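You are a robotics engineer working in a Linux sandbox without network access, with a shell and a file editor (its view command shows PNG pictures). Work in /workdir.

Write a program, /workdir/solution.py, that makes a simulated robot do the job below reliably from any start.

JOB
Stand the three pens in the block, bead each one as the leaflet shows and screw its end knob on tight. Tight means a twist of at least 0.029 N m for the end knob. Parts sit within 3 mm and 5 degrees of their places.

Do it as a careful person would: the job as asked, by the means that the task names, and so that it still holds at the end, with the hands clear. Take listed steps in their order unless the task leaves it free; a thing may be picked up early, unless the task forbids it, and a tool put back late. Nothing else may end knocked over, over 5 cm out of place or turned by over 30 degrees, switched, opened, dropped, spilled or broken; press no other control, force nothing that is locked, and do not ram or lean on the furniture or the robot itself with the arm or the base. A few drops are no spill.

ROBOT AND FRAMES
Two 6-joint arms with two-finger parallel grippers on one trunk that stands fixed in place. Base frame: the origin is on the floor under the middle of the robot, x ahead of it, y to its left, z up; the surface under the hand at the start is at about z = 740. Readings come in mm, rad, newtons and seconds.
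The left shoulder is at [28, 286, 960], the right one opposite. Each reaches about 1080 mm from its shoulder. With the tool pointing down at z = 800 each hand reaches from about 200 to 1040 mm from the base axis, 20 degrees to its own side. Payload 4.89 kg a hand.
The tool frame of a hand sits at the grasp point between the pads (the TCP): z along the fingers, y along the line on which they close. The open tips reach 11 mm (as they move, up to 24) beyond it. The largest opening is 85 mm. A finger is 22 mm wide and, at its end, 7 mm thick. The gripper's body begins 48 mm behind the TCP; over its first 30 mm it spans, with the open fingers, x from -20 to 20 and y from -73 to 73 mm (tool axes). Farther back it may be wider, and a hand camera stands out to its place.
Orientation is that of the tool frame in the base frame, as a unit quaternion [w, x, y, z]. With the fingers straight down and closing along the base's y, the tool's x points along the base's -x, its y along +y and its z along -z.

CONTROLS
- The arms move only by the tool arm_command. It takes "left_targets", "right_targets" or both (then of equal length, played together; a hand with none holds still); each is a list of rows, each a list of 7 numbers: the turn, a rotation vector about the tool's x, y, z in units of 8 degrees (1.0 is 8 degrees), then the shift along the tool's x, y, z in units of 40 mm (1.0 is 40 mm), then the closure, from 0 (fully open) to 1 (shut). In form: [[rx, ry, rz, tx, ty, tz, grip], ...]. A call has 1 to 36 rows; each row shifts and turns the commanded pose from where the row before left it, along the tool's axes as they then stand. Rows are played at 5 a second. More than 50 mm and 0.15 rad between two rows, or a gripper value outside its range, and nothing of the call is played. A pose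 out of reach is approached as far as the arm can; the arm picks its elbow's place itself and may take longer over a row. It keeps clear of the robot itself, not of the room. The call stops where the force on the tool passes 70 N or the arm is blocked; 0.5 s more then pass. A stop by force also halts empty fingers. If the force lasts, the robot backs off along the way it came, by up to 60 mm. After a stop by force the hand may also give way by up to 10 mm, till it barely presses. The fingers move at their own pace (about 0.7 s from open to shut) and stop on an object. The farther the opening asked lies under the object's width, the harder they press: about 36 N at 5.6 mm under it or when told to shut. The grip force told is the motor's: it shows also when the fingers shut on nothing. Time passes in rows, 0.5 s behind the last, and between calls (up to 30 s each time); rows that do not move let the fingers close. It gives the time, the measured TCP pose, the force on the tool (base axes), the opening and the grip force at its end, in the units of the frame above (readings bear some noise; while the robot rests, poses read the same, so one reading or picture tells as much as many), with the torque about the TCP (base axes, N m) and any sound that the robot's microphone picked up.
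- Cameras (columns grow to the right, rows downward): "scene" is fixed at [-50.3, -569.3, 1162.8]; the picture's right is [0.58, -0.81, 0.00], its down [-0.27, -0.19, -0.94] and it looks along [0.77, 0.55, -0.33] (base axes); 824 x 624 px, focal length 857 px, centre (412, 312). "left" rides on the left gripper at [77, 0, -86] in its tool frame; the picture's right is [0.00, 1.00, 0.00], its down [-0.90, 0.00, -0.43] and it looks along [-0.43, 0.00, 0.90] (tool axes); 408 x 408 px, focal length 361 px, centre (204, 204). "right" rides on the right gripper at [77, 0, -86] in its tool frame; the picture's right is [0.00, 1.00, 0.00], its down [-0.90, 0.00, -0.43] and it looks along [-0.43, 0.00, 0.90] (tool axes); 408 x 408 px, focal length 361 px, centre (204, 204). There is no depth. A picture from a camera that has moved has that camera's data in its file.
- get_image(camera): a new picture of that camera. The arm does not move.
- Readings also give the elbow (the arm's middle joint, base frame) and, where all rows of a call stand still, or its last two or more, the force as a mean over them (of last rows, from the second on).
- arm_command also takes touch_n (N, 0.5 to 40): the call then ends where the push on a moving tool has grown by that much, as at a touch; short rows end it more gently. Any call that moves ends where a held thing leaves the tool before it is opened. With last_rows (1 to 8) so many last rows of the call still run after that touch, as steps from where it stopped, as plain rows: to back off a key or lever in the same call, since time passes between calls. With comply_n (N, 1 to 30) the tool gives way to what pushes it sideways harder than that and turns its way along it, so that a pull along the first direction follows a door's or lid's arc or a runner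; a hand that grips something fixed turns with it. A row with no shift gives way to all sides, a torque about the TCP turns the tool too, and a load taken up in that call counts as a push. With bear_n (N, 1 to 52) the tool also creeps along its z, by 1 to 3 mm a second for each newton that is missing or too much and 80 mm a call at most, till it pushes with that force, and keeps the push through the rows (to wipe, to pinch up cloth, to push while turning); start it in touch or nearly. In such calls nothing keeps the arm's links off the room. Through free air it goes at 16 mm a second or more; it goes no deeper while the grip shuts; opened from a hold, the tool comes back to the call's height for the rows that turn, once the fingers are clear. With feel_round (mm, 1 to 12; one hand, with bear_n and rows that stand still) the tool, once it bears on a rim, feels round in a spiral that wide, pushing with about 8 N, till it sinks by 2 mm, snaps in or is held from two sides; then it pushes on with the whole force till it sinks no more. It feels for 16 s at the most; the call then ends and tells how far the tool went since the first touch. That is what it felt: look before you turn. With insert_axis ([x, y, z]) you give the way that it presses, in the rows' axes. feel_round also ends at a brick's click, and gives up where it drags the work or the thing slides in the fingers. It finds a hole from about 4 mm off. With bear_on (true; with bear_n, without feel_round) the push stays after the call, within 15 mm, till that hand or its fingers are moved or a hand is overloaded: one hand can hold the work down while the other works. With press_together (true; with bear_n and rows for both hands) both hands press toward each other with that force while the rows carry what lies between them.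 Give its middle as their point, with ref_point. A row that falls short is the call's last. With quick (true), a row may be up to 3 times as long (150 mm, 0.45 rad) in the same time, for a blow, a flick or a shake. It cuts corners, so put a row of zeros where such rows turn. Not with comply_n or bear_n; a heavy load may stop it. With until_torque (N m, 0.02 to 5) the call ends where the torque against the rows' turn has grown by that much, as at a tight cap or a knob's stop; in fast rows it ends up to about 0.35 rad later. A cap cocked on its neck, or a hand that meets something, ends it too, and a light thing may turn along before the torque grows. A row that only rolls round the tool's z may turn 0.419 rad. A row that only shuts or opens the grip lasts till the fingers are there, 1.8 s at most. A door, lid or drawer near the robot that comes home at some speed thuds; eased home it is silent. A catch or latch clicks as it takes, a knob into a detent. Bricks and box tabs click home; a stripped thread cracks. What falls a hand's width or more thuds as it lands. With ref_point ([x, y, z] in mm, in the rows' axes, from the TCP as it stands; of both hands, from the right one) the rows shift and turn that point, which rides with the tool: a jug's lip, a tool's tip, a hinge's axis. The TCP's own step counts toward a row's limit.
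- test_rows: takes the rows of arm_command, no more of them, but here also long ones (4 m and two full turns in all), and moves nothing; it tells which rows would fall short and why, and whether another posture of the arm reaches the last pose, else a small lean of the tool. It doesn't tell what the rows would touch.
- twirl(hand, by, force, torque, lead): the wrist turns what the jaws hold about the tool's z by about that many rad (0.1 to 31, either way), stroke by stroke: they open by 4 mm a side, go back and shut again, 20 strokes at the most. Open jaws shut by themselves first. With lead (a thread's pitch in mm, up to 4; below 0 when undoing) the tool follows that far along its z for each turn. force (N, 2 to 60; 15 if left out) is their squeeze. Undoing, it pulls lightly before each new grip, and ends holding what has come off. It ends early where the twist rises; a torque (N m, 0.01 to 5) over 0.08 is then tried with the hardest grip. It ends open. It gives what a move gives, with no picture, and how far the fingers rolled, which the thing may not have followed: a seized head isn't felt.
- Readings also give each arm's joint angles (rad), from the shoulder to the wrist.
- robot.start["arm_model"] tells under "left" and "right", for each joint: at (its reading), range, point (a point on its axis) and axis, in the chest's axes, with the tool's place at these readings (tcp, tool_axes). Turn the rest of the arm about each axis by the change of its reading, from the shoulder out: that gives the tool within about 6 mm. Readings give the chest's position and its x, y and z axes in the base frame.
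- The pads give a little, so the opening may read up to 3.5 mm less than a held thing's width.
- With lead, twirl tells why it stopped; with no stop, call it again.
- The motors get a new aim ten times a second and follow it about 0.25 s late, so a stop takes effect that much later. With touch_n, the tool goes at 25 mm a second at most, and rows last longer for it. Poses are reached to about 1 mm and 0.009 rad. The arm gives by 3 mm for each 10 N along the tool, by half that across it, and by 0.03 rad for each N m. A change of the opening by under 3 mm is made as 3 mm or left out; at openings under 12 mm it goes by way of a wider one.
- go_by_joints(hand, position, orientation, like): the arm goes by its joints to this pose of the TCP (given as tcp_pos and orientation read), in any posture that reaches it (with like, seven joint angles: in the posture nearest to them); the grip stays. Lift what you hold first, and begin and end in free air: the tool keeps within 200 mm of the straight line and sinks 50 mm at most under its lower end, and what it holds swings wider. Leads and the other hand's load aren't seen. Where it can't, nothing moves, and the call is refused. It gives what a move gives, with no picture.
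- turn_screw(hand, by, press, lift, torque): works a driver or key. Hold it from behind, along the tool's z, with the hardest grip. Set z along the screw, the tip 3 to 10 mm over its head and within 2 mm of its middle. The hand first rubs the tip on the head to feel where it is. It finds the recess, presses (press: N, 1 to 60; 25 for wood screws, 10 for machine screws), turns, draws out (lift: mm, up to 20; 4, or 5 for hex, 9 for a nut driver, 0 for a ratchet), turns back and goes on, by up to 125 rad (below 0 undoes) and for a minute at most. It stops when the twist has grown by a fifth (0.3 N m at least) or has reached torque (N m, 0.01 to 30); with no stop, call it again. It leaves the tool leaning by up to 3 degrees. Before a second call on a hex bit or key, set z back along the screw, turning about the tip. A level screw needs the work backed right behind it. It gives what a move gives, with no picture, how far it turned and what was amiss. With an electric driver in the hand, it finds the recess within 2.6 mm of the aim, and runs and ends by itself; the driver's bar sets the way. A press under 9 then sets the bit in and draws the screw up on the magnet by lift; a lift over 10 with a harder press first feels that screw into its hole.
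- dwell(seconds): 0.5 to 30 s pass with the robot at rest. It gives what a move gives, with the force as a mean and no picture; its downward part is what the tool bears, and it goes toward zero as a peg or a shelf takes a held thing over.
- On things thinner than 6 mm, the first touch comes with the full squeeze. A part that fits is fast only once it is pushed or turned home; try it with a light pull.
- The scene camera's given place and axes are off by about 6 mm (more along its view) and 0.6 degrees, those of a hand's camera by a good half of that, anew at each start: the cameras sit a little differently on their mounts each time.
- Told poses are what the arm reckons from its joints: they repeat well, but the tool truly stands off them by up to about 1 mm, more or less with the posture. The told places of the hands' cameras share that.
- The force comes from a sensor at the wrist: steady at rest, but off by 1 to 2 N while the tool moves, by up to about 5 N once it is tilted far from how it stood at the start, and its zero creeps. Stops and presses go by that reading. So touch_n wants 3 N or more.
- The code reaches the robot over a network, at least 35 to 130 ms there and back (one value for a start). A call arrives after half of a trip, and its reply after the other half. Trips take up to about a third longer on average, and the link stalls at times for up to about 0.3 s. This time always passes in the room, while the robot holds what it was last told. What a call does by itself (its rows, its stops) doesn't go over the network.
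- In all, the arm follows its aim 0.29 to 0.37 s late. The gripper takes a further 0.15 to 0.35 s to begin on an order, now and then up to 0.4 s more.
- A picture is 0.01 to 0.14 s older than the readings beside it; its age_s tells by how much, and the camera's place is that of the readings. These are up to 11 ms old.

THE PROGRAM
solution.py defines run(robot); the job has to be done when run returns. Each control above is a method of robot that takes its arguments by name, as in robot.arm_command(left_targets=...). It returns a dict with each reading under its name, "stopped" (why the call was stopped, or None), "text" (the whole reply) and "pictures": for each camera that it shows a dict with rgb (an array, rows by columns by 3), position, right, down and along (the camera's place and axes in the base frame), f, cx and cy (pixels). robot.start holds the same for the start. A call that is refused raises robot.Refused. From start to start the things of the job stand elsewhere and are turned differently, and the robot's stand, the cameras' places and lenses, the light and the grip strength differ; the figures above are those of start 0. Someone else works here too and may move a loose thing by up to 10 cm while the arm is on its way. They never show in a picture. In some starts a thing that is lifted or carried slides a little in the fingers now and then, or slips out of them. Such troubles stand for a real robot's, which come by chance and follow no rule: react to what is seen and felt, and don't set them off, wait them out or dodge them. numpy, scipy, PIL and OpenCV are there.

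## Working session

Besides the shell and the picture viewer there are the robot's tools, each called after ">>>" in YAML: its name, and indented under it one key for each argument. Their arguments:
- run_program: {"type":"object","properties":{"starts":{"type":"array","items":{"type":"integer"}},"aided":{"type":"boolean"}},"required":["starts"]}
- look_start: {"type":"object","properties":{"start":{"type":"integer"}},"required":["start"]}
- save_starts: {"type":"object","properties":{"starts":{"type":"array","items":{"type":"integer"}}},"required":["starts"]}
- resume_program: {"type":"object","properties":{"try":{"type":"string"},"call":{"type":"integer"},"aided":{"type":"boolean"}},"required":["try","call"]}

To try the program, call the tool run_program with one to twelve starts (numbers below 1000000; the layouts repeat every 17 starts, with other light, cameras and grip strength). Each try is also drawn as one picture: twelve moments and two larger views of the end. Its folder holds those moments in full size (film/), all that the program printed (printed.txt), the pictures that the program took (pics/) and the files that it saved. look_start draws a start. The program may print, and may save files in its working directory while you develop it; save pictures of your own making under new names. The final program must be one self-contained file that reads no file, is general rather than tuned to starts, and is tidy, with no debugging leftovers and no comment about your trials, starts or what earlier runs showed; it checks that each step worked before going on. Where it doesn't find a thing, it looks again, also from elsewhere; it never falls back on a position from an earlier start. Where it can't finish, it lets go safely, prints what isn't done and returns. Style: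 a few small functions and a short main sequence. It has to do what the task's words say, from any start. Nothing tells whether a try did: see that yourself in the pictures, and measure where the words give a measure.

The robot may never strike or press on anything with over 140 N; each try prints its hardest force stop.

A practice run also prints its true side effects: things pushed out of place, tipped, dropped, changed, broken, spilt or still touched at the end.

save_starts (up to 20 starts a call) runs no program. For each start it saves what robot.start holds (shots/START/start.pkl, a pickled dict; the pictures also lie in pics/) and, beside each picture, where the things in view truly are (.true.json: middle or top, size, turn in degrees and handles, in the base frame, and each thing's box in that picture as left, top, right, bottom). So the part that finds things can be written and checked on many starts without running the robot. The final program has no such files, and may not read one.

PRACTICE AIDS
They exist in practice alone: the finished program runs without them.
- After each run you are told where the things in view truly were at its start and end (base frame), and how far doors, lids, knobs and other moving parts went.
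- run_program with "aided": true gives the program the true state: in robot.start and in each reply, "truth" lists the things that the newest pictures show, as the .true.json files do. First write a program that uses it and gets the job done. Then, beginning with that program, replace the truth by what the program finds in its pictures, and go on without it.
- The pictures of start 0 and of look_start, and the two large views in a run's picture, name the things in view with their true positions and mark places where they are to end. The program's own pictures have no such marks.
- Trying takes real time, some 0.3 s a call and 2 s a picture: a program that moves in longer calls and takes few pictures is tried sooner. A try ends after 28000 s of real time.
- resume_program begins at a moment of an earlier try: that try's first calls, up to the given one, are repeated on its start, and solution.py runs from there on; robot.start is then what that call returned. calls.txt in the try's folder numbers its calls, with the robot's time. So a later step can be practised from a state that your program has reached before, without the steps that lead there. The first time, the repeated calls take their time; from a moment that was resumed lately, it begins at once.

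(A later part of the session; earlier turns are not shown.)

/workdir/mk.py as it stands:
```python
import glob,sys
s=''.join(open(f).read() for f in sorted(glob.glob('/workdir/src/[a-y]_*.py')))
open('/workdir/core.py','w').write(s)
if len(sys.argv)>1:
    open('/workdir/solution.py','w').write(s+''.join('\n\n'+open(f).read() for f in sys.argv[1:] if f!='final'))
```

>>> run_program:
  starts: [117,107,109,119,120,121,122,123,124,125,126,127]
  aided: true

```text
start 117: the program ran to its end; ended at 2235 s after 970 calls; force stops 0; side effects: none; picture: runs/039_start117/film.png
truly, at the start (base frame, mm): pen block middle [688.0, 89.0, 763.0], turned -113.0 degrees; beadable pen middle [713.0, 303.0, 761.0], turned -94.0 degrees; small bead middle [706.0, -208.0, 755.0], turned -129.0 degrees; large bead middle [697.0, -64.0, 757.0], turned -130.0 degrees; hexagon bead middle [657.0, -218.0, 755.0], turned 88.0 degrees; beadable pen middle [710.0, 250.0, 761.0], turned -94.0 degrees; hexagon bead middle [556.0, -56.0, 755.0], turned -171.0 degrees; large bead middle [659.0, -158.0, 757.0], turned 88.0 degrees; small bead middle [574.0, -168.0, 755.0], turned -23.0 degrees; beadable pen middle [717.0, 355.0, 761.0], turned -94.0 degrees; large bead middle [597.0, -216.0, 757.0], turned 88.0 degrees; small bead middle [629.0, -74.0, 755.0], turned -164.0 degrees; hexagon bead middle [488.0, -167.0, 749.0], turned 85.0 degrees; end knob middle [542.0, -94.0, 755.0], turned 88.0 degrees; end knob middle [539.0, -154.0, 755.0], turned 88.0 degrees; end knob middle [537.0, -214.0, 755.0], turned 88.0 degrees
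truly, at the end (base frame, mm): pen block middle [687.0, 89.0, 763.0], turned -114.0 degrees; beadable pen middle [713.0, 145.0, 814.0], turned -118.0 degrees; small bead middle [712.0, 144.0, 836.0], turned -150.0 degrees; large bead middle [712.0, 144.0, 852.0], turned -88.0 degrees; hexagon bead middle [712.0, 144.0, 868.0], turned 168.0 degrees; beadable pen middle [687.0, 89.0, 814.0], turned -100.0 degrees; hexagon bead middle [687.0, 89.0, 836.0], turned -71.0 degrees; large bead middle [687.0, 89.0, 852.0], turned 158.0 degrees; small bead middle [686.0, 89.0, 868.0], turned 29.0 degrees; beadable pen middle [662.0, 33.0, 814.0], turned -100.0 degrees; large bead middle [662.0, 33.0, 838.0], turned 72.0 degrees; small bead middle [662.0, 33.0, 854.0], turned -120.0 degrees; hexagon bead middle [663.0, 33.0, 868.0], turned -15.0 degrees; end knob middle [662.0, 33.0, 882.0], turned 117.0 degrees; end knob middle [713.0, 144.0, 882.0], turned 117.0 degrees; end knob middle [687.0, 89.0, 882.0], turned 114.0 degrees
[153] Mishap: the white bead has turned in the fingers
[281] Mishap: the orange bead has turned in the fingers
[970] end: clock 2235.5 calls 970 pics 266 cpu 69 tight 3

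start 107: the program ran to its end; ended at 2910 s after 1317 calls; force stops 0; side effects: none; picture: runs/039_start107/film.png
truly, at the start (base frame, mm): pen block middle [760.0, 93.0, 763.0], turned -128.0 degrees; beadable pen middle [739.0, 296.0, 761.0], turned -80.0 degrees; small bead middle [734.0, -190.0, 755.0], turned -145.0 degrees; large bead middle [639.0, -51.0, 757.0], turned -88.0 degrees; hexagon bead middle [682.0, -224.0, 755.0], turned 88.0 degrees; beadable pen middle [749.0, 243.0, 761.0], turned -80.0 degrees; hexagon bead middle [674.0, -84.0, 755.0], turned -170.0 degrees; large bead middle [685.0, -164.0, 757.0], turned 88.0 degrees; small bead middle [653.0, -166.0, 755.0], turned -171.0 degrees; beadable pen middle [730.0, 347.0, 761.0], turned -80.0 degrees; large bead middle [609.0, -215.0, 757.0], turned -67.0 degrees; small bead middle [700.0, -23.0, 747.0], turned 177.0 degrees; hexagon bead middle [757.0, -22.0, 747.0], turned 173.0 degrees; end knob middle [567.0, -99.0, 755.0], turned 88.0 degrees; end knob middle [565.0, -159.0, 755.0], turned 88.0 degrees; end knob middle [562.0, -219.0, 755.0], turned 88.0 degrees
truly, at the end (base frame, mm): pen block middle [760.0, 93.0, 763.0], turned -128.0 degrees; beadable pen middle [798.0, 141.0, 814.0], turned -114.0 degrees; small bead middle [798.0, 141.0, 836.0], turned 78.0 degrees; large bead middle [798.0, 141.0, 852.0], turned -69.0 degrees; hexagon bead middle [798.0, 141.0, 868.0], turned 67.0 degrees; beadable pen middle [760.0, 93.0, 814.0], turned -114.0 degrees; hexagon bead middle [759.0, 93.0, 836.0], turned -135.0 degrees; large bead middle [760.0, 93.0, 852.0], turned 78.0 degrees; small bead middle [760.0, 93.0, 868.0], turned -120.0 degrees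; beadable pen middle [722.0, 44.0, 814.0], turned -116.0 degrees; large bead middle [722.0, 44.0, 838.0], turned 9.0 degrees; small bead middle [722.0, 44.0, 854.0], turned 24.0 degrees; hexagon bead middle [723.0, 44.0, 868.0], turned -138.0 degrees; end knob middle [760.0, 93.0, 882.0], turned 61.0 degrees; end knob middle [798.0, 141.0, 882.0], turned 135.0 degrees; end knob middle [723.0, 44.0, 882.0], turned 32.0 degrees
[139] Mishap: the white has moved
[217] Mishap: the white bead has turned in the fingers
[465] Mishap: the blue part has slid in the fingers
[1011] Mishap: the brass part does not go onto the black pen
[1317] end: clock 2910.1 calls 1317 pics 335 cpu 91 tight 3

start 109: the program ran to its end; ended at 2254 s after 957 calls; force stops 0; side effects: none; picture: runs/039_start109/film.png
truly, at the start (base frame, mm): pen block middle [758.0, 63.0, 763.0], turned 150.0 degrees; beadable pen middle [716.0, 270.0, 761.0], turned -91.0 degrees; small bead middle [766.0, -237.0, 755.0], turned -148.0 degrees; large bead middle [656.0, -71.0, 749.0], turned -96.0 degrees; hexagon bead middle [700.0, -273.0, 755.0], turned 95.0 degrees; beadable pen middle [715.0, 217.0, 761.0], turned -91.0 degrees; hexagon bead middle [749.0, -119.0, 755.0], turned 109.0 degrees; large bead middle [695.0, -213.0, 757.0], turned 95.0 degrees; small bead middle [606.0, -187.0, 755.0], turned 167.0 degrees; beadable pen middle [718.0, 322.0, 761.0], turned -91.0 degrees; large bead middle [640.0, -278.0, 757.0], turned 95.0 degrees; small bead middle [598.0, -119.0, 755.0], turned 179.0 degrees; hexagon bead middle [646.0, -153.0, 755.0], turned -18.0 degrees; end knob middle [517.0, -81.0, 746.0], turned -123.0 degrees; end knob middle [576.0, -223.0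, 755.0], turned 95.0 degrees; end knob middle [581.0, -283.0, 755.0], turned 95.0 degrees
truly, at the end (base frame, mm): pen block middle [757.0, 64.0, 763.0], turned 150.0 degrees; beadable pen middle [810.0, 33.0, 814.0], turned -99.0 degrees; small bead middle [810.0, 33.0, 836.0], turned -92.0 degrees; large bead middle [810.0, 34.0, 852.0], turned -46.0 degrees; hexagon bead middle [810.0, 34.0, 868.0], turned 162.0 degrees; beadable pen middle [757.0, 64.0, 814.0], turned -113.0 degrees; hexagon bead middle [756.0, 64.0, 836.0], turned 165.0 degrees; large bead middle [756.0, 64.0, 852.0], turned 147.0 degrees; small bead middle [756.0, 63.0, 868.0], turned 107.0 degrees; beadable pen middle [704.0, 94.0, 814.0], turned -114.0 degrees; large bead middle [704.0, 94.0, 838.0], turned 151.0 degrees; small bead middle [704.0, 94.0, 854.0], turned -139.0 degrees; hexagon bead middle [704.0, 93.0, 868.0], turned 49.0 degrees; end knob middle [704.0, 94.0, 882.0], turned 164.0 degrees; end knob middle [756.0, 63.0, 882.0], turned 138.0 degrees; end knob middle [810.0, 34.0, 882.0], turned 130.0 degrees
[370] Mishap: the black bead has turned in the fingers
[957] end: clock 2253.8 calls 957 pics 264 cpu 63 tight 3

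start 119: the program ran to its end; ended at 2609 s after 1166 calls; force stops 0; side effects: none; picture: runs/039_start119/film.png
truly, at the start (base frame, mm): pen block middle [653.0, -18.0, 763.0], turned 166.0 degrees; beadable pen middle [674.0, 267.0, 761.0], turned -95.0 degrees; small bead middle [631.0, -261.0, 755.0], turned -70.0 degrees; large bead middle [495.0, -174.0, 757.0], turned 115.0 degrees; hexagon bead middle [581.0, -282.0, 755.0], turned 91.0 degrees; beadable pen middle [669.0, 214.0, 761.0], turned -95.0 degrees; hexagon bead middle [651.0, -120.0, 755.0], turned -128.0 degrees; large bead middle [580.0, -222.0, 757.0], turned 91.0 degrees; small bead middle [495.0, -213.0, 755.0], turned -108.0 degrees; beadable pen middle [679.0, 319.0, 761.0], turned -95.0 degrees; large bead middle [516.0, -274.0, 757.0], turned 33.0 degrees; small bead middle [567.0, -90.0, 748.0], turned 106.0 degrees; hexagon bead middle [494.0, -128.0, 755.0], turned -160.0 degrees; end knob middle [460.0, -163.0, 755.0], turned 91.0 degrees; end knob middle [460.0, -223.0, 755.0], turned 91.0 degrees; end knob middle [461.0, -283.0, 755.0], turned 91.0 degrees
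truly, at the end (base frame, mm): pen block middle [652.0, -18.0, 763.0], turned 165.0 degrees; beadable pen middle [711.0, -34.0, 814.0], turned -145.0 degrees; small bead middle [711.0, -35.0, 836.0], turned -113.0 degrees; large bead middle [710.0, -34.0, 852.0], turned 147.0 degrees; hexagon bead middle [710.0, -34.0, 868.0], turned 158.0 degrees; beadable pen middle [651.0, -19.0, 814.0], turned -113.0 degrees; hexagon bead middle [651.0, -19.0, 836.0], turned -79.0 degrees; large bead middle [651.0, -20.0, 852.0], turned 53.0 degrees; small bead middle [651.0, -20.0, 868.0], turned -89.0 degrees; beadable pen middle [592.0, -4.0, 814.0], turned -131.0 degrees; large bead middle [591.0, -5.0, 838.0], turned 140.0 degrees; small bead middle [591.0, -5.0, 854.0], turned 48.0 degrees; hexagon bead middle [591.0, -5.0, 868.0], turned -131.0 degrees; end knob middle [710.0, -34.0, 882.0], turned 105.0 degrees; end knob middle [591.0, -5.0, 882.0], turned 18.0 degrees; end knob middle [651.0, -20.0, 882.0], turned 101.0 degrees
[181] Mishap: the white part does not go onto the pink pen
[378] Mishap: the teal bead has turned in the fingers
[751] Mishap: the brass part has slid in the fingers
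[1166] end: clock 2609.3 calls 1166 pics 300 cpu 78 tight 3

start 120: the program ran to its end; ended at 2451 s after 1064 calls; force stops 0; side effects: none; picture: runs/039_start120/film.png
truly, at the start (base frame, mm): pen block middle [786.0, 7.0, 763.0], turned 8.0 degrees; beadable pen middle [748.0, 220.0, 761.0], turned -99.0 degrees; small bead middle [553.0, -326.0, 748.0], turned -89.0 degrees; large bead middle [778.0, -150.0, 757.0], turned -141.0 degrees; hexagon bead middle [755.0, -324.0, 755.0], turned 95.0 degrees; beadable pen middle [740.0, 168.0, 761.0], turned -99.0 degrees; hexagon bead middle [653.0, -181.0, 755.0], turned -22.0 degrees; large bead middle [750.0, -265.0, 757.0], turned 95.0 degrees; small bead middle [690.0, -270.0, 755.0], turned 95.0 degrees; beadable pen middle [757.0, 272.0, 761.0], turned -99.0 degrees; large bead middle [695.0, -330.0, 757.0], turned 95.0 degrees; small bead middle [586.0, -168.0, 755.0], turned -32.0 degrees; hexagon bead middle [738.0, -164.0, 755.0], turned -2.0 degrees; end knob middle [625.0, -215.0, 755.0], turned 95.0 degrees; end knob middle [630.0, -275.0, 755.0], turned 95.0 degrees; end knob middle [635.0, -335.0, 755.0], turned 95.0 degrees
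truly, at the end (base frame, mm): pen block middle [787.0, 9.0, 763.0], turned 9.0 degrees; beadable pen middle [726.0, -1.0, 814.0], turned -110.0 degrees; large bead middle [726.0, 0.0, 852.0], turned 133.0 degrees; hexagon bead middle [726.0, -1.0, 868.0], turned 165.0 degrees; beadable pen middle [787.0, 8.0, 814.0], turned -161.0 degrees; hexagon bead middle [786.0, 8.0, 836.0], turned -80.0 degrees; large bead middle [787.0, 8.0, 852.0], turned 141.0 degrees; small bead middle [787.0, 8.0, 868.0], turned 160.0 degrees; beadable pen middle [848.0, 18.0, 814.0], turned -176.0 degrees; large bead middle [848.0, 18.0, 838.0], turned 21.0 degrees; small bead middle [847.0, 18.0, 854.0], turned -75.0 degrees; hexagon bead middle [847.0, 18.0, 868.0], turned -60.0 degrees; end knob middle [848.0, 18.0, 882.0], turned 133.0 degrees; end knob middle [786.0, 8.0, 882.0], turned 110.0 degrees; end knob middle [726.0, -1.0, 882.0], turned 153.0 degrees; pen rest middle [732.0, 224.0, 751.0], turned -99.0 degrees
[199] Mishap: the right arm stopped in row 14 (right hand): the held thing left the tool; the commanded pose is now 
[1064] end: clock 2451.2 calls 1064 pics 277 cpu 74 tight 3

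start 121: the program ran to its end; ended at 2044 s after 864 calls; force stops 0; side effects: none; picture: runs/039_start121/film.png
truly, at the start (base frame, mm): pen block middle [553.0, 67.0, 763.0], turned 40.0 degrees; beadable pen middle [548.0, 295.0, 761.0], turned -62.0 degrees; small bead middle [618.0, -279.0, 755.0], turned 86.0 degrees; large bead middle [512.0, -119.0, 757.0], turned 164.0 degrees; hexagon bead middle [558.0, -275.0, 755.0], turned 86.0 degrees; beadable pen middle [573.0, 248.0, 761.0], turned -62.0 degrees; hexagon bead middle [590.0, -173.0, 755.0], turned 130.0 degrees; large bead middle [561.0, -215.0, 757.0], turned 86.0 degrees; small bead middle [502.0, -212.0, 755.0], turned 86.0 degrees; beadable pen middle [523.0, 341.0, 761.0], turned -62.0 degrees; large bead middle [522.0, -279.0, 757.0], turned -30.0 degrees; small bead middle [396.0, -98.0, 747.0], turned -73.0 degrees; hexagon bead middle [476.0, -264.0, 755.0], turned 40.0 degrees; end knob middle [445.0, -148.0, 755.0], turned 86.0 degrees; end knob middle [442.0, -208.0, 755.0], turned 86.0 degrees; end knob middle [438.0, -268.0, 755.0], turned 86.0 degrees
truly, at the end (base frame, mm): pen block middle [554.0, 69.0, 763.0], turned 39.0 degrees; beadable pen middle [505.0, 29.0, 814.0], turned -129.0 degrees; small bead middle [506.0, 30.0, 836.0], turned 165.0 degrees; large bead middle [505.0, 29.0, 852.0], turned -110.0 degrees; hexagon bead middle [505.0, 29.0, 868.0], turned 172.0 degrees; beadable pen middle [553.0, 69.0, 814.0], turned -145.0 degrees; hexagon bead middle [553.0, 68.0, 836.0], turned 164.0 degrees; large bead middle [553.0, 68.0, 852.0], turned 160.0 degrees; small bead middle [553.0, 68.0, 868.0], turned 155.0 degrees; beadable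 pen middle [602.0, 109.0, 814.0], turned -147.0 degrees; large bead middle [602.0, 109.0, 838.0], turned 109.0 degrees; small bead middle [602.0, 109.0, 854.0], turned -64.0 degrees; hexagon bead middle [602.0, 110.0, 868.0], turned 51.0 degrees; end knob middle [602.0, 109.0, 882.0], turned 114.0 degrees; end knob middle [553.0, 68.0, 882.0], turned 112.0 degrees; end knob middle [505.0, 29.0, 882.0], turned 135.0 degrees
[864] end: clock 2044.1 calls 864 pics 239 cpu 54 tight 3

start 122: the program ran to its end; ended at 2180 s after 944 calls; force stops 0; side effects: none; picture: runs/039_start122/film.png
truly, at the start (base frame, mm): pen block middle [833.0, 110.0, 763.0], turned 96.0 degrees; beadable pen middle [769.0, 314.0, 761.0], turned -110.0 degrees; small bead middle [761.0, -233.0, 755.0], turned 174.0 degrees; large bead middle [578.0, -65.0, 757.0], turned -22.0 degrees; hexagon bead middle [726.0, -227.0, 755.0], turned 89.0 degrees; beadable pen middle [751.0, 265.0, 761.0], turned -110.0 degrees; hexagon bead middle [726.0, -37.0, 749.0], turned 173.0 degrees; large bead middle [726.0, -152.0, 757.0], turned 29.0 degrees; small bead middle [667.0, -166.0, 755.0], turned 89.0 degrees; beadable pen middle [787.0, 363.0, 761.0], turned -110.0 degrees; large bead middle [646.0, -220.0, 757.0], turned 168.0 degrees; small bead middle [647.0, -105.0, 755.0], turned -47.0 degrees; hexagon bead middle [680.0, -55.0, 755.0], turned -91.0 degrees; end knob middle [613.0, -76.0, 755.0], turned -32.0 degrees; end knob middle [607.0, -165.0, 755.0], turned 89.0 degrees; end knob middle [606.0, -225.0, 755.0], turned 89.0 degrees
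truly, at the end (base frame, mm): pen block middle [832.0, 111.0, 763.0], turned 96.0 degrees; beadable pen middle [838.0, 49.0, 814.0], turned -113.0 degrees; small bead middle [839.0, 49.0, 836.0], turned 110.0 degrees; large bead middle [839.0, 49.0, 852.0], turned 89.0 degrees; hexagon bead middle [838.0, 49.0, 868.0], turned 63.0 degrees; beadable pen middle [831.0, 111.0, 814.0], turned -112.0 degrees; hexagon bead middle [831.0, 111.0, 836.0], turned -115.0 degrees; large bead middle [831.0, 111.0, 852.0], turned -8.0 degrees; small bead middle [831.0, 111.0, 868.0], turned 159.0 degrees; beadable pen middle [826.0, 173.0, 814.0], turned -114.0 degrees; large bead middle [825.0, 173.0, 838.0], turned -98.0 degrees; small bead middle [826.0, 173.0, 854.0], turned -98.0 degrees; hexagon bead middle [825.0, 173.0, 868.0], turned -108.0 degrees; end knob middle [826.0, 173.0, 882.0], turned 8.0 degrees; end knob middle [831.0, 111.0, 882.0], turned 119.0 degrees; end knob middle [838.0, 49.0, 882.0], turned 142.0 degrees
[370] Mishap: the blue bead has turned in the fingers
[944] end: clock 2180.2 calls 944 pics 247 cpu 66 tight 3

start 123: the program ran to its end; ended at 2684 s after 1115 calls; force stops 0; side effects: none; picture: runs/039_start123/film.png
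truly, at the start (base frame, mm): pen block middle [669.0, 79.0, 763.0], turned -82.0 degrees; beadable pen middle [699.0, 290.0, 761.0], turned -92.0 degrees; small bead middle [524.0, -189.0, 755.0], turned -166.0 degrees; large bead middle [589.0, 3.0, 750.0], turned 42.0 degrees; hexagon bead middle [679.0, -228.0, 755.0], turned 90.0 degrees; beadable pen middle [697.0, 237.0, 761.0], turned -92.0 degrees; hexagon bead middle [718.0, -38.0, 749.0], turned -177.0 degrees; large bead middle [679.0, -168.0, 757.0], turned 90.0 degrees; small bead middle [619.0, -169.0, 755.0], turned 90.0 degrees; beadable pen middle [701.0, 342.0, 761.0], turned -92.0 degrees; large bead middle [619.0, -229.0, 757.0], turned 90.0 degrees; small bead middle [707.0, -92.0, 755.0], turned -176.0 degrees; hexagon bead middle [658.0, -134.0, 755.0], turned 7.0 degrees; end knob middle [559.0, -109.0, 755.0], turned 90.0 degrees; end knob middle [559.0, -169.0, 755.0], turned 90.0 degrees; end knob middle [559.0, -229.0, 755.0], turned 90.0 degrees
truly, at the end (base frame, mm): pen block middle [669.0, 79.0, 763.0], turned -82.0 degrees; beadable pen middle [660.0, 139.0, 814.0], turned -114.0 degrees; small bead middle [659.0, 139.0, 836.0], turned -140.0 degrees; large bead middle [660.0, 139.0, 852.0], turned -123.0 degrees; hexagon bead middle [660.0, 139.0, 868.0], turned 174.0 degrees; beadable pen middle [669.0, 78.0, 814.0], turned -80.0 degrees; hexagon bead middle [670.0, 78.0, 836.0], turned -14.0 degrees; large bead middle [669.0, 78.0, 852.0], turned 155.0 degrees; small bead middle [669.0, 78.0, 868.0], turned -30.0 degrees; beadable pen middle [678.0, 17.0, 814.0], turned -86.0 degrees; large bead middle [679.0, 16.0, 838.0], turned 147.0 degrees; small bead middle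 [679.0, 16.0, 854.0], turned 129.0 degrees; hexagon bead middle [679.0, 16.0, 868.0], turned 41.0 degrees; end knob middle [679.0, 16.0, 882.0], turned 119.0 degrees; end knob middle [669.0, 78.0, 882.0], turned 100.0 degrees; end knob middle [660.0, 139.0, 882.0], turned 140.0 degrees
[330] Mishap: the pink part does not go onto the pink pen
[541] Mishap: the black bead has turned in the fingers
[608] Mishap: the black part has slid in the fingers
[1115] end: clock 2684.3 calls 1115 pics 300 cpu 85 tight 3

start 124: the program ran to its end; ended at 2163 s after 924 calls; force stops 0; side effects: none; picture: runs/039_start124/film.png
truly, at the start (base frame, mm): pen block middle [760.0, 93.0, 763.0], turned -128.0 degrees; beadable pen middle [739.0, 296.0, 761.0], turned -80.0 degrees; small bead middle [734.0, -190.0, 755.0], turned -145.0 degrees; large bead middle [639.0, -51.0, 757.0], turned -88.0 degrees; hexagon bead middle [682.0, -224.0, 755.0], turned 88.0 degrees; beadable pen middle [749.0, 243.0, 761.0], turned -80.0 degrees; hexagon bead middle [674.0, -84.0, 755.0], turned -170.0 degrees; large bead middle [685.0, -164.0, 757.0], turned 88.0 degrees; small bead middle [653.0, -166.0, 755.0], turned -171.0 degrees; beadable pen middle [730.0, 347.0, 761.0], turned -80.0 degrees; large bead middle [609.0, -215.0, 757.0], turned -67.0 degrees; small bead middle [700.0, -23.0, 747.0], turned 177.0 degrees; hexagon bead middle [757.0, -22.0, 747.0], turned 173.0 degrees; end knob middle [567.0, -99.0, 755.0], turned 88.0 degrees; end knob middle [565.0, -159.0, 755.0], turned 88.0 degrees; end knob middle [562.0, -219.0, 755.0], turned 88.0 degrees
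truly, at the end (base frame, mm): pen block middle [759.0, 91.0, 763.0], turned -128.0 degrees; beadable pen middle [798.0, 139.0, 814.0], turned -115.0 degrees; small bead middle [798.0, 139.0, 836.0], turned 77.0 degrees; large bead middle [799.0, 139.0, 852.0], turned -81.0 degrees; hexagon bead middle [799.0, 139.0, 868.0], turned 67.0 degrees; beadable pen middle [759.0, 91.0, 814.0], turned -97.0 degrees; hexagon bead middle [758.0, 91.0, 836.0], turned -135.0 degrees; large bead middle [758.0, 91.0, 852.0], turned 102.0 degrees; small bead middle [758.0, 91.0, 868.0], turned -114.0 degrees; beadable pen middle [721.0, 41.0, 814.0], turned -114.0 degrees; large bead middle [721.0, 41.0, 838.0], turned -3.0 degrees; small bead middle [722.0, 41.0, 854.0], turned -59.0 degrees; hexagon bead middle [722.0, 41.0, 868.0], turned 174.0 degrees; end knob middle [722.0, 41.0, 882.0], turned 123.0 degrees; end knob middle [758.0, 91.0, 882.0], turned 89.0 degrees; end knob middle [799.0, 138.0, 882.0], turned 140.0 degrees
[924] end: clock 2162.5 calls 924 pics 235 cpu 64 tight 3

start 125: the program ran to its end; ended at 1904 s after 837 calls; force stops 0; side effects: none; picture: runs/039_start125/film.png
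truly, at the start (base frame, mm): pen block middle [623.0, 9.0, 763.0], turned -58.0 degrees; beadable pen middle [593.0, 222.0, 761.0], turned -98.0 degrees; small bead middle [673.0, -322.0, 755.0], turned -88.0 degrees; large bead middle [536.0, -211.0, 757.0], turned -12.0 degrees; hexagon bead middle [608.0, -330.0, 755.0], turned 90.0 degrees; beadable pen middle [585.0, 170.0, 761.0], turned -98.0 degrees; hexagon bead middle [463.0, -142.0, 749.0], turned -175.0 degrees; large bead middle [607.0, -270.0, 757.0], turned 90.0 degrees; small bead middle [547.0, -271.0, 755.0], turned 90.0 degrees; beadable pen middle [600.0, 274.0, 761.0], turned -98.0 degrees; large bead middle [548.0, -331.0, 757.0], turned 90.0 degrees; small bead middle [448.0, -209.0, 754.0], turned 180.0 degrees; hexagon bead middle [604.0, -119.0, 747.0], turned -67.0 degrees; end knob middle [487.0, -211.0, 755.0], turned 90.0 degrees; end knob middle [487.0, -271.0, 755.0], turned 90.0 degrees; end knob middle [488.0, -331.0, 755.0], turned 90.0 degrees
truly, at the end (base frame, mm): pen block middle [623.0, 9.0, 763.0], turned -58.0 degrees; beadable pen middle [590.0, 61.0, 814.0], turned -134.0 degrees; small bead middle [590.0, 61.0, 836.0], turned -14.0 degrees; large bead middle [589.0, 61.0, 852.0], turned 57.0 degrees; hexagon bead middle [589.0, 61.0, 868.0], turned 166.0 degrees; beadable pen middle [623.0, 9.0, 814.0], turned -80.0 degrees; hexagon bead middle [623.0, 8.0, 836.0], turned 169.0 degrees; large bead middle [623.0, 8.0, 852.0], turned 153.0 degrees; small bead middle [623.0, 8.0, 868.0], turned 151.0 degrees; beadable pen middle [656.0, -44.0, 814.0], turned -83.0 degrees; large bead middle [656.0, -44.0, 838.0], turned 155.0 degrees; small bead middle [656.0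, -44.0, 854.0], turned -160.0 degrees; hexagon bead middle [655.0, -44.0, 868.0], turned -81.0 degrees; end knob middle [623.0, 8.0, 882.0], turned 121.0 degrees; end knob middle [656.0, -44.0, 882.0], turned 130.0 degrees; end knob middle [590.0, 61.0, 882.0], turned 149.0 degrees
[837] end: clock 1904.1 calls 837 pics 212 cpu 56 tight 3

start 126: the program ran to its end; ended at 2066 s after 885 calls; force stops 0; side effects: none; picture: runs/039_start126/film.png
truly, at the start (base frame, mm): pen block middle [758.0, 63.0, 763.0], turned 150.0 degrees; beadable pen middle [716.0, 270.0, 761.0], turned -91.0 degrees; small bead middle [766.0, -237.0, 755.0], turned -148.0 degrees; large bead middle [656.0, -71.0, 749.0], turned -96.0 degrees; hexagon bead middle [700.0, -273.0, 755.0], turned 95.0 degrees; beadable pen middle [715.0, 217.0, 761.0], turned -91.0 degrees; hexagon bead middle [749.0, -119.0, 755.0], turned 109.0 degrees; large bead middle [695.0, -213.0, 757.0], turned 95.0 degrees; small bead middle [606.0, -187.0, 755.0], turned 167.0 degrees; beadable pen middle [718.0, 322.0, 761.0], turned -91.0 degrees; large bead middle [640.0, -278.0, 757.0], turned 95.0 degrees; small bead middle [598.0, -119.0, 755.0], turned 179.0 degrees; hexagon bead middle [646.0, -153.0, 755.0], turned -18.0 degrees; end knob middle [517.0, -81.0, 746.0], turned -123.0 degrees; end knob middle [576.0, -223.0, 755.0], turned 95.0 degrees; end knob middle [581.0, -283.0, 755.0], turned 95.0 degrees
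truly, at the end (base frame, mm): pen block middle [755.0, 65.0, 763.0], turned 149.0 degrees; beadable pen middle [809.0, 33.0, 814.0], turned -99.0 degrees; small bead middle [809.0, 33.0, 836.0], turned -95.0 degrees; large bead middle [809.0, 32.0, 852.0], turned -51.0 degrees; hexagon bead middle [809.0, 32.0, 868.0], turned 161.0 degrees; beadable pen middle [755.0, 65.0, 814.0], turned -112.0 degrees; hexagon bead middle [755.0, 65.0, 836.0], turned 166.0 degrees; large bead middle [755.0, 65.0, 852.0], turned 152.0 degrees; small bead middle [755.0, 65.0, 868.0], turned -128.0 degrees; beadable pen middle [702.0, 95.0, 814.0], turned -114.0 degrees; large bead middle [702.0, 95.0, 838.0], turned 151.0 degrees; small bead middle [702.0, 94.0, 854.0], turned -134.0 degrees; hexagon bead middle [702.0, 94.0, 868.0], turned 49.0 degrees; end knob middle [702.0, 94.0, 882.0], turned 157.0 degrees; end knob middle [809.0, 32.0, 882.0], turned 127.0 degrees; end knob middle [755.0, 65.0, 882.0], turned 124.0 degrees
[885] end: clock 2065.9 calls 885 pics 244 cpu 57 tight 3

start 127: the program ran to its end; ended at 1933 s after 811 calls; force stops 0; side effects: none; picture: runs/039_start127/film.png
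truly, at the start (base frame, mm): pen block middle [614.0, -48.0, 763.0], turned -15.0 degrees; beadable pen middle [622.0, 187.0, 761.0], turned -89.0 degrees; small bead middle [669.0, -378.0, 755.0], turned 90.0 degrees; large bead middle [555.0, -222.0, 757.0], turned -89.0 degrees; hexagon bead middle [609.0, -378.0, 755.0], turned 90.0 degrees; beadable pen middle [623.0, 134.0, 761.0], turned -89.0 degrees; hexagon bead middle [467.0, -196.0, 749.0], turned 179.0 degrees; large bead middle [609.0, -318.0, 757.0], turned 90.0 degrees; small bead middle [549.0, -318.0, 755.0], turned 90.0 degrees; beadable pen middle [621.0, 239.0, 761.0], turned -89.0 degrees; large bead middle [569.0, -382.0, 757.0], turned 71.0 degrees; small bead middle [590.0, -230.0, 755.0], turned -174.0 degrees; hexagon bead middle [651.0, -192.0, 749.0], turned 176.0 degrees; end knob middle [488.0, -258.0, 755.0], turned 90.0 degrees; end knob middle [489.0, -318.0, 755.0], turned 90.0 degrees; end knob middle [489.0, -378.0, 755.0], turned 90.0 degrees
truly, at the end (base frame, mm): pen block middle [615.0, -47.0, 763.0], turned -14.0 degrees; beadable pen middle [555.0, -32.0, 814.0], turned -128.0 degrees; small bead middle [555.0, -32.0, 836.0], turned 166.0 degrees; large bead middle [555.0, -32.0, 852.0], turned -68.0 degrees; hexagon bead middle [555.0, -32.0, 868.0], turned 165.0 degrees; beadable pen middle [615.0, -47.0, 814.0], turned 175.0 degrees; hexagon bead middle [615.0, -47.0, 836.0], turned -136.0 degrees; large bead middle [615.0, -47.0, 852.0], turned 160.0 degrees; small bead middle [615.0, -47.0, 868.0], turned 162.0 degrees; beadable pen middle [674.0, -61.0, 814.0], turned 171.0 degrees; large bead middle [674.0, -61.0, 838.0], turned -178.0 degrees; small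 bead middle [673.0, -61.0, 854.0], turned -127.0 degrees; hexagon bead middle [673.0, -61.0, 868.0], turned -21.0 degrees; end knob middle [673.0, -61.0, 882.0], turned 132.0 degrees; end knob middle [555.0, -32.0, 882.0], turned 148.0 degrees; end knob middle [615.0, -47.0, 882.0], turned 119.0 degrees
[811] end: clock 1932.6 calls 811 pics 215 cpu 55 tight 3
```

```bash
cd /workdir && ls && wc -l src/*.py && python mk.py final && wc -l solution.py && awk 'length>120' solution.py | wc -l && python -m pyflakes solution.py 2>&1 | head
```

```text
a.py
b.py
backs.pkl
c.py
cal.pkl
cal.py
core.py
data.py
dev.py
dev2.py
e.py
e1.py
e2.py
e3.py
e4.py
e5.py
e6.py
e7.py
e_.py
exp1.py
exp2.py
exp3.py
g.py
held.py
inj.py
inj2.py
kin.py
layouts.pkl
lib0.py
log.txt
m.py
mk.py
mont.py
mounts.pkl
ms.sh
mv.py
off.py
p.py
pics
pk.py
rl.py
runs
s_.py
shots
solution.py
solution_031.py
solution_034dev.py
src
src_024
src_028
src_031
st.py
start0
t1.py
t10.py
t11.py
t12.py
t13.py
t14.py
t15.py
t16.py
t17.py
t18.py
t2.py
t20.py
t21.py
t22.py
t23.py
t24.py
t25.py
t26.py
t27.py
t28.py
t29.py
t3.py
t30.py
t31.py
t32.py
t33.pkl
t33.py
t34.py
t35.py
t4.py
t5.py
t6.py
t7.py
t8.py
t9.py
tr.py
v
x1.py
  130 src/a_base.py
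  130 src/b_view.py
  338 src/c_find.py
  329 src/d_arm.py
  523 src/e_job.py
 1450 total
1450 solution.py
0
python3.13: No module named pyflakes
```

```bash
cd /workdir && cat src/a_base.py src/b_view.py
```

```text
"""Stand three beadable pens in their block, bead them as the leaflet shows, screw the end knobs tight.

Lengths are in mm and angles in degrees, in the base frame unless said otherwise.
"""
from collections import namedtuple
from contextlib import contextmanager, suppress
from itertools import combinations, product

import cv2
import numpy as np
from scipy.optimize import least_squares
from scipy.spatial.transform import Rotation

# The leaflet: the pens from left to right as seen from the heart, their beads from the bottom up.
LEAFLET = {"pink": ("white", "pink", "purple"),
           "teal": ("yellow", "teal", "black"),
           "black": ("orange", "blue", "green")}
KNOB = "brass"
TIGHT = .029                                     # N m
TOLERANCE = 3.                                   # how far a part may sit from its place

# Colours as log ratios to a grey ground: lightness, red over green, yellow over blue.
COLOURS = {"white": (.15, 0, .02), "black": (-1., 0, -.03), "blue": (-.35, -.37, -.66),
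           "pink": (-.05, .43, .03), "teal": (-.35, -.76, -.39), "orange": (-.3, .48, .77),
           "yellow": (-.1, .115, .85), "green": (-.35, -.5, .26), "purple": (-.25, .26, -.36),
           "brass": (-.35, .18, .7), "walnut": (-.83, .22, .24)}

X, Y, UP = np.eye(3)
TABLE, MAT_TOP, BLOCK_TOP = 740., 748., 787.
BLOCK_SIZE, MAT_SIZE = np.array([190., 71., 47.]), np.array([270., 230., 9.5])
HOLES = np.outer([-1, 0, 1], 62 * X)
DEPTH = 40.
SEAT = BLOCK_TOP - DEPTH
BARREL, PEN_GRASP, COLLAR, PEN_LENGTH = (14., 80.), 54., 82., 135.    # from the pen's tip
BARREL_MIDDLE = np.mean(BARREL) * UP


class Trouble(Exception):
    """A step did not come out as it should."""


def cheapest(options):
    """The choice of least cost among (cost, choice) pairs, or None."""
    return min(options, key=lambda option: option[0], default=(0, None))[1]


# ---------------------------------------------------------------- geometry

def unit(v):
    return v / np.maximum(np.linalg.norm(v, axis=-1, keepdims=True), 1e-9)


def turn(degrees):
    """The rotation matrix of a rotation vector."""
    return cv2.Rodrigues(np.radians(np.asarray(degrees, float)))[0]


def rotation_vector(axes):
    return Rotation.from_matrix(axes).as_rotvec(degrees=True)


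def level(heading):
    """Level unit vectors with these headings."""
    a = np.radians(heading)
    return np.stack([np.cos(a), np.sin(a), 0 * a], -1)


def bearing(v):
    return np.degrees(np.arctan2(v[1], v[0]))


def slant(v):
    """The angle between a unit vector and the vertical."""
    return np.degrees(np.arccos(np.clip(v[2], -1, 1)))


def leaning(heading, tilt):
    """The rotation that leans the vertical by tilt toward heading."""
    return turn(tilt * level(heading + 90.))


class Pose:
    def __init__(self, p, axes=np.eye(3)):
        self.p, self.axes = np.array(p, float), axes
        self.x, self.y, self.z = axes.T

    def __call__(self, points):
        return self.p + points @ self.axes.T

    def local(self, points):
        return (points - self.p) @ self.axes

    def moved(self, shift, rotation=(0, 0, 0)):
        return Pose(self.p + shift, turn(rotation) @ self.axes)

    def __matmul__(self, other):
        return Pose(self(other.p), self.axes @ other.axes)

    def inverse(self):
        return Pose(self.local(np.zeros(3)), self.axes.T)


class Shape:
    """A convex body, given by its corners. It is narrowest along its y."""

    def __init__(self, points):
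        self.points = points
        _, self.width, self.height = np.ptp(points, axis=0)


def lathe(profile, sides=24):
    """A body from (height, radius) pairs about its z."""
    return Shape(np.vstack([z * UP + r * level(np.arange(sides) * 360 / sides) for z, r in profile]))


def ball(radius, height):
    top = np.arcsin(height / 2 / radius)
    return lathe([(radius * np.sin(a), radius * np.cos(a)) for a in np.linspace(-top, top, 11)])


SMALL, LARGE = ball(7.9, 14), ball(9.9, 18)
HEXAGON = lathe([(-7, 7), (-4, 10), (4, 10), (7, 7)], 6)
KNOB_SHAPE = lathe([(-7, 5), (-3, 5.8), (3, 5.9), (6.2, 4.8), (7, 3.5)])
SHAPES = {"white": SMALL, "black": SMALL, "blue": SMALL, "pink": LARGE, "teal": LARGE, "orange": LARGE,
          "yellow": HEXAGON, "green": HEXAGON, "purple": HEXAGON, KNOB: KNOB_SHAPE}
BLOCK_SHAPE = Shape(BLOCK_SIZE * list(product((-.5, .5), (-.5, .5), (-1, 0))))
BARREL_SHAPE = lathe([(BARREL[0], 5), (BARREL[1], 5)])
CONE_SHAPE = lathe([(0, .8), (BARREL[0], 4.6)])
ROD_RADIUS = 1.1
ROD_SHAPE = lathe([(COLLAR + 4, ROD_RADIUS), (PEN_LENGTH, ROD_RADIUS)])


# ---------------------------------------------------------------- pictures

def finger_points(opening):
    """Points on the outside of the finger at +y, in the tool frame."""
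    inner = opening / 2
    drop = 57 - np.sqrt(57 ** 2 - (inner - 5) ** 2)
    depth, half_x, outer = np.array([(-48, 20, 55 - .6 * inner), (-22, 15, 31), (0, 11.5, 18),
                                     (17, 11, 14), (18, 11, 8), (24, 11, 7)]).T
    rim = np.array([(x, y) for x in np.linspace(-1, 1, 7) for y in np.linspace(0, 1, 4) if abs(x) == 1 or y in (0, 1)])
    return np.vstack([np.c_[rim[:, 0] * np.interp(z, depth, half_x), inner + rim[:, 1] * np.interp(z, depth, outer),
                            np.full(len(rim), z - drop)] for z in (24, 21, 17, 12, 6, 0, -7, -14, -22, -30, -39, -48)])


def opponent(rgb):
    r, g, b = np.moveaxis(rgb, -1, 0)
    return np.stack([(r + g + b) / 3, r - g, (r + g) / 2 - b], -1)


class View:
    """A hand camera's picture in log colours. Its arm's mount is the camera's true pose in the told one."""

    def __init__(self, picture, arm):
        self.arm, self.tool = arm, arm.pose
        self.told = Pose(picture["position"], np.array([picture["right"], picture["down"], picture["along"]]).T)
        self.f, self.centre = picture["f"], np.array([picture["cx"], picture["cy"]]) - .5
        rgb = cv2.GaussianBlur(picture["rgb"].astype("f"), (0, 0), .6) + 12
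        self.free = np.ones(rgb.shape[:2], "f")
        for side in (1, -1):
            finger = self.project(self.tool(finger_points(arm.gap) * [1, side, 1]))
            cv2.fillConvexPoly(self.free, cv2.convexHull(finger.astype("i")), 0)
        self.free = cv2.erode(self.free, np.ones((13, 13)))
        ground = rgb[self.free > 0][::7]
        light, a, b = opponent(np.log(ground)).T
        grey = (np.hypot(a, b) < .4) & (light >= np.quantile(light, .9) - .7)
        rgb /= np.median(ground[grey] if grey.any() else ground, 0)
        self.image, self.linear = opponent(np.log(rgb)), opponent(rgb)

    @property
    def eye(self):
        return self.told(self.arm.mount.p)

    def project(self, points):
        q = self.arm.mount.local(self.told.local(points))
        return self.centre + self.f * q[..., :2] / np.maximum(q[..., 2:], 1)

    def read(self, pixels, image=None):
        """The image's values at these pixel places, zero outside it."""
        image = self.image if image is None else image
        count = pixels.size // 2
        table = np.zeros((count // 256 + 1, 256, 2), "f")
        table.reshape(-1, 2)[:count] = pixels.reshape(-1, 2)
        values = cv2.remap(image, table, None, cv2.INTER_LINEAR).reshape((-1,) + image.shape[2:])
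        return values[:count].reshape(pixels.shape[:-1] + image.shape[2:])

    def colours(self, points):
        return self.read(self.project(points))

    def shows(self, points):
        return self.read(self.project(points), self.free) > .99


def likeness(values, colour):
    """How well these log colours agree with a named colour, from 0 to 1."""
    light, *chroma = COLOURS[colour]
    strength = float(np.hypot(*chroma))
    u, v = np.float32(chroma) / strength
    dl, da, db = np.moveaxis(values - np.float32(COLOURS[colour]), -1, 0)
    if colour == "black":
        dl = np.maximum(dl, 0)
    return np.exp(-.5 * ((dl / (.3 if strength < .1 else .6)) ** 2 + ((da * u + db * v) / (.12 + .2 * strength)) ** 2
                         + ((db * u - da * v) / .1) ** 2))


def contrast(a, b):
    """The difference of two log colours; lightness counts for less, since shadows change it."""
    d = (a - b) ** 2
    return np.sqrt(.25 * d[..., 0] + d[..., 1] + d[..., 2])


def outline(view, pose, shape, count=48):
    """Body points along the shape's outline in a view, with their pixel places and outward normals."""
    pixels = view.project(pose(shape.points))
    order = cv2.convexHull(pixels.astype("f"), returnPoints=False)[:, 0]
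    start, end = order, np.roll(order, -1)
    sides = pixels[end] - pixels[start]
    along = np.r_[0, np.cumsum(np.linalg.norm(sides, axis=1))]
    place = np.interp((np.arange(count) + .5) * along[-1] / count, along, np.arange(len(along)))
    k, share = place.astype(int), place[:, None] % 1
    points = (1 - share) * shape.points[start[k]] + share * shape.points[end[k]]
    return points, view.project(pose(points)), unit(sides[k][:, ::-1] * [1, -1])


def edges(view, pixels, normals, colour, reach):
    """How far along each normal the colour ends, and a weight for each of these edges."""
    steps = np.arange(-reach - 2, reach + 2.01, .5)
    lines = pixels[:, None] + steps[:, None] * normals[:, None]
    like, values = likeness(view.read(lines), colour), view.read(lines, view.linear)
    gate = np.minimum(2 * like[:, :-8] + .02, 1) * np.minimum(1.7 - 1.5 * like[:, 8:], 1)
    strength = contrast(values[:, 5:-3], values[:, 3:-5]) * gate
    steps = steps[4:-4]
    best = (strength * np.exp(-.5 * (steps / reach) ** 2)).argmax(1)
    near = strength ** 3 * (abs(steps - steps[best, None]) < 1.1) + 1e-18
    peak = strength.max(1)
    weight = np.minimum(peak / max(np.median(peak), .01), 1)
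    return near @ steps / near.sum(1), weight * (view.read(pixels, view.free) > .99)


def fit_outline(views, pose, pieces, slack, reaches=(7, 4, 3, 2, 2), axes=np.eye(3)):
    """Move a body of (shape, colour) pieces until their outlines lie on those colours' edges in all views.

    slack is how far it is expected to shift along and turn about each of the axes.
    Returns the pose and the share of the outline that found an edge.
    """
    moves = np.kron(np.eye(2), axes.T) * np.array(slack)[:, None]
    for reach in reaches:
        rows, found = [], []
        for view, (shape, colour) in product(views, pieces):
            points, pixels, normals = outline(view, pose, shape)
            probes = [view.project(pose.moved(d[:3], d[3:])(points)) for d in moves / 20]
            rows.append(np.einsum("knd,nd->nk", probes - pixels, normals) * 20)
            found.append(edges(view, pixels, normals, colour, reach))
        slope, (offset, weight) = np.vstack(rows), np.hstack(found)
        step = np.zeros(6)
        for spread in (reach, reach / 2, .7, .5):
            w = weight / (1 + ((offset - slope @ step) / spread) ** 2)
            step = np.linalg.solve(slope.T * w @ slope + np.eye(6), slope.T * w @ offset)
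        pose = pose.moved(*(step @ moves).reshape(2, 3))
    return pose, np.mean((weight > .15) * np.exp(-.5 * ((offset - slope @ step) / .6) ** 2))
```

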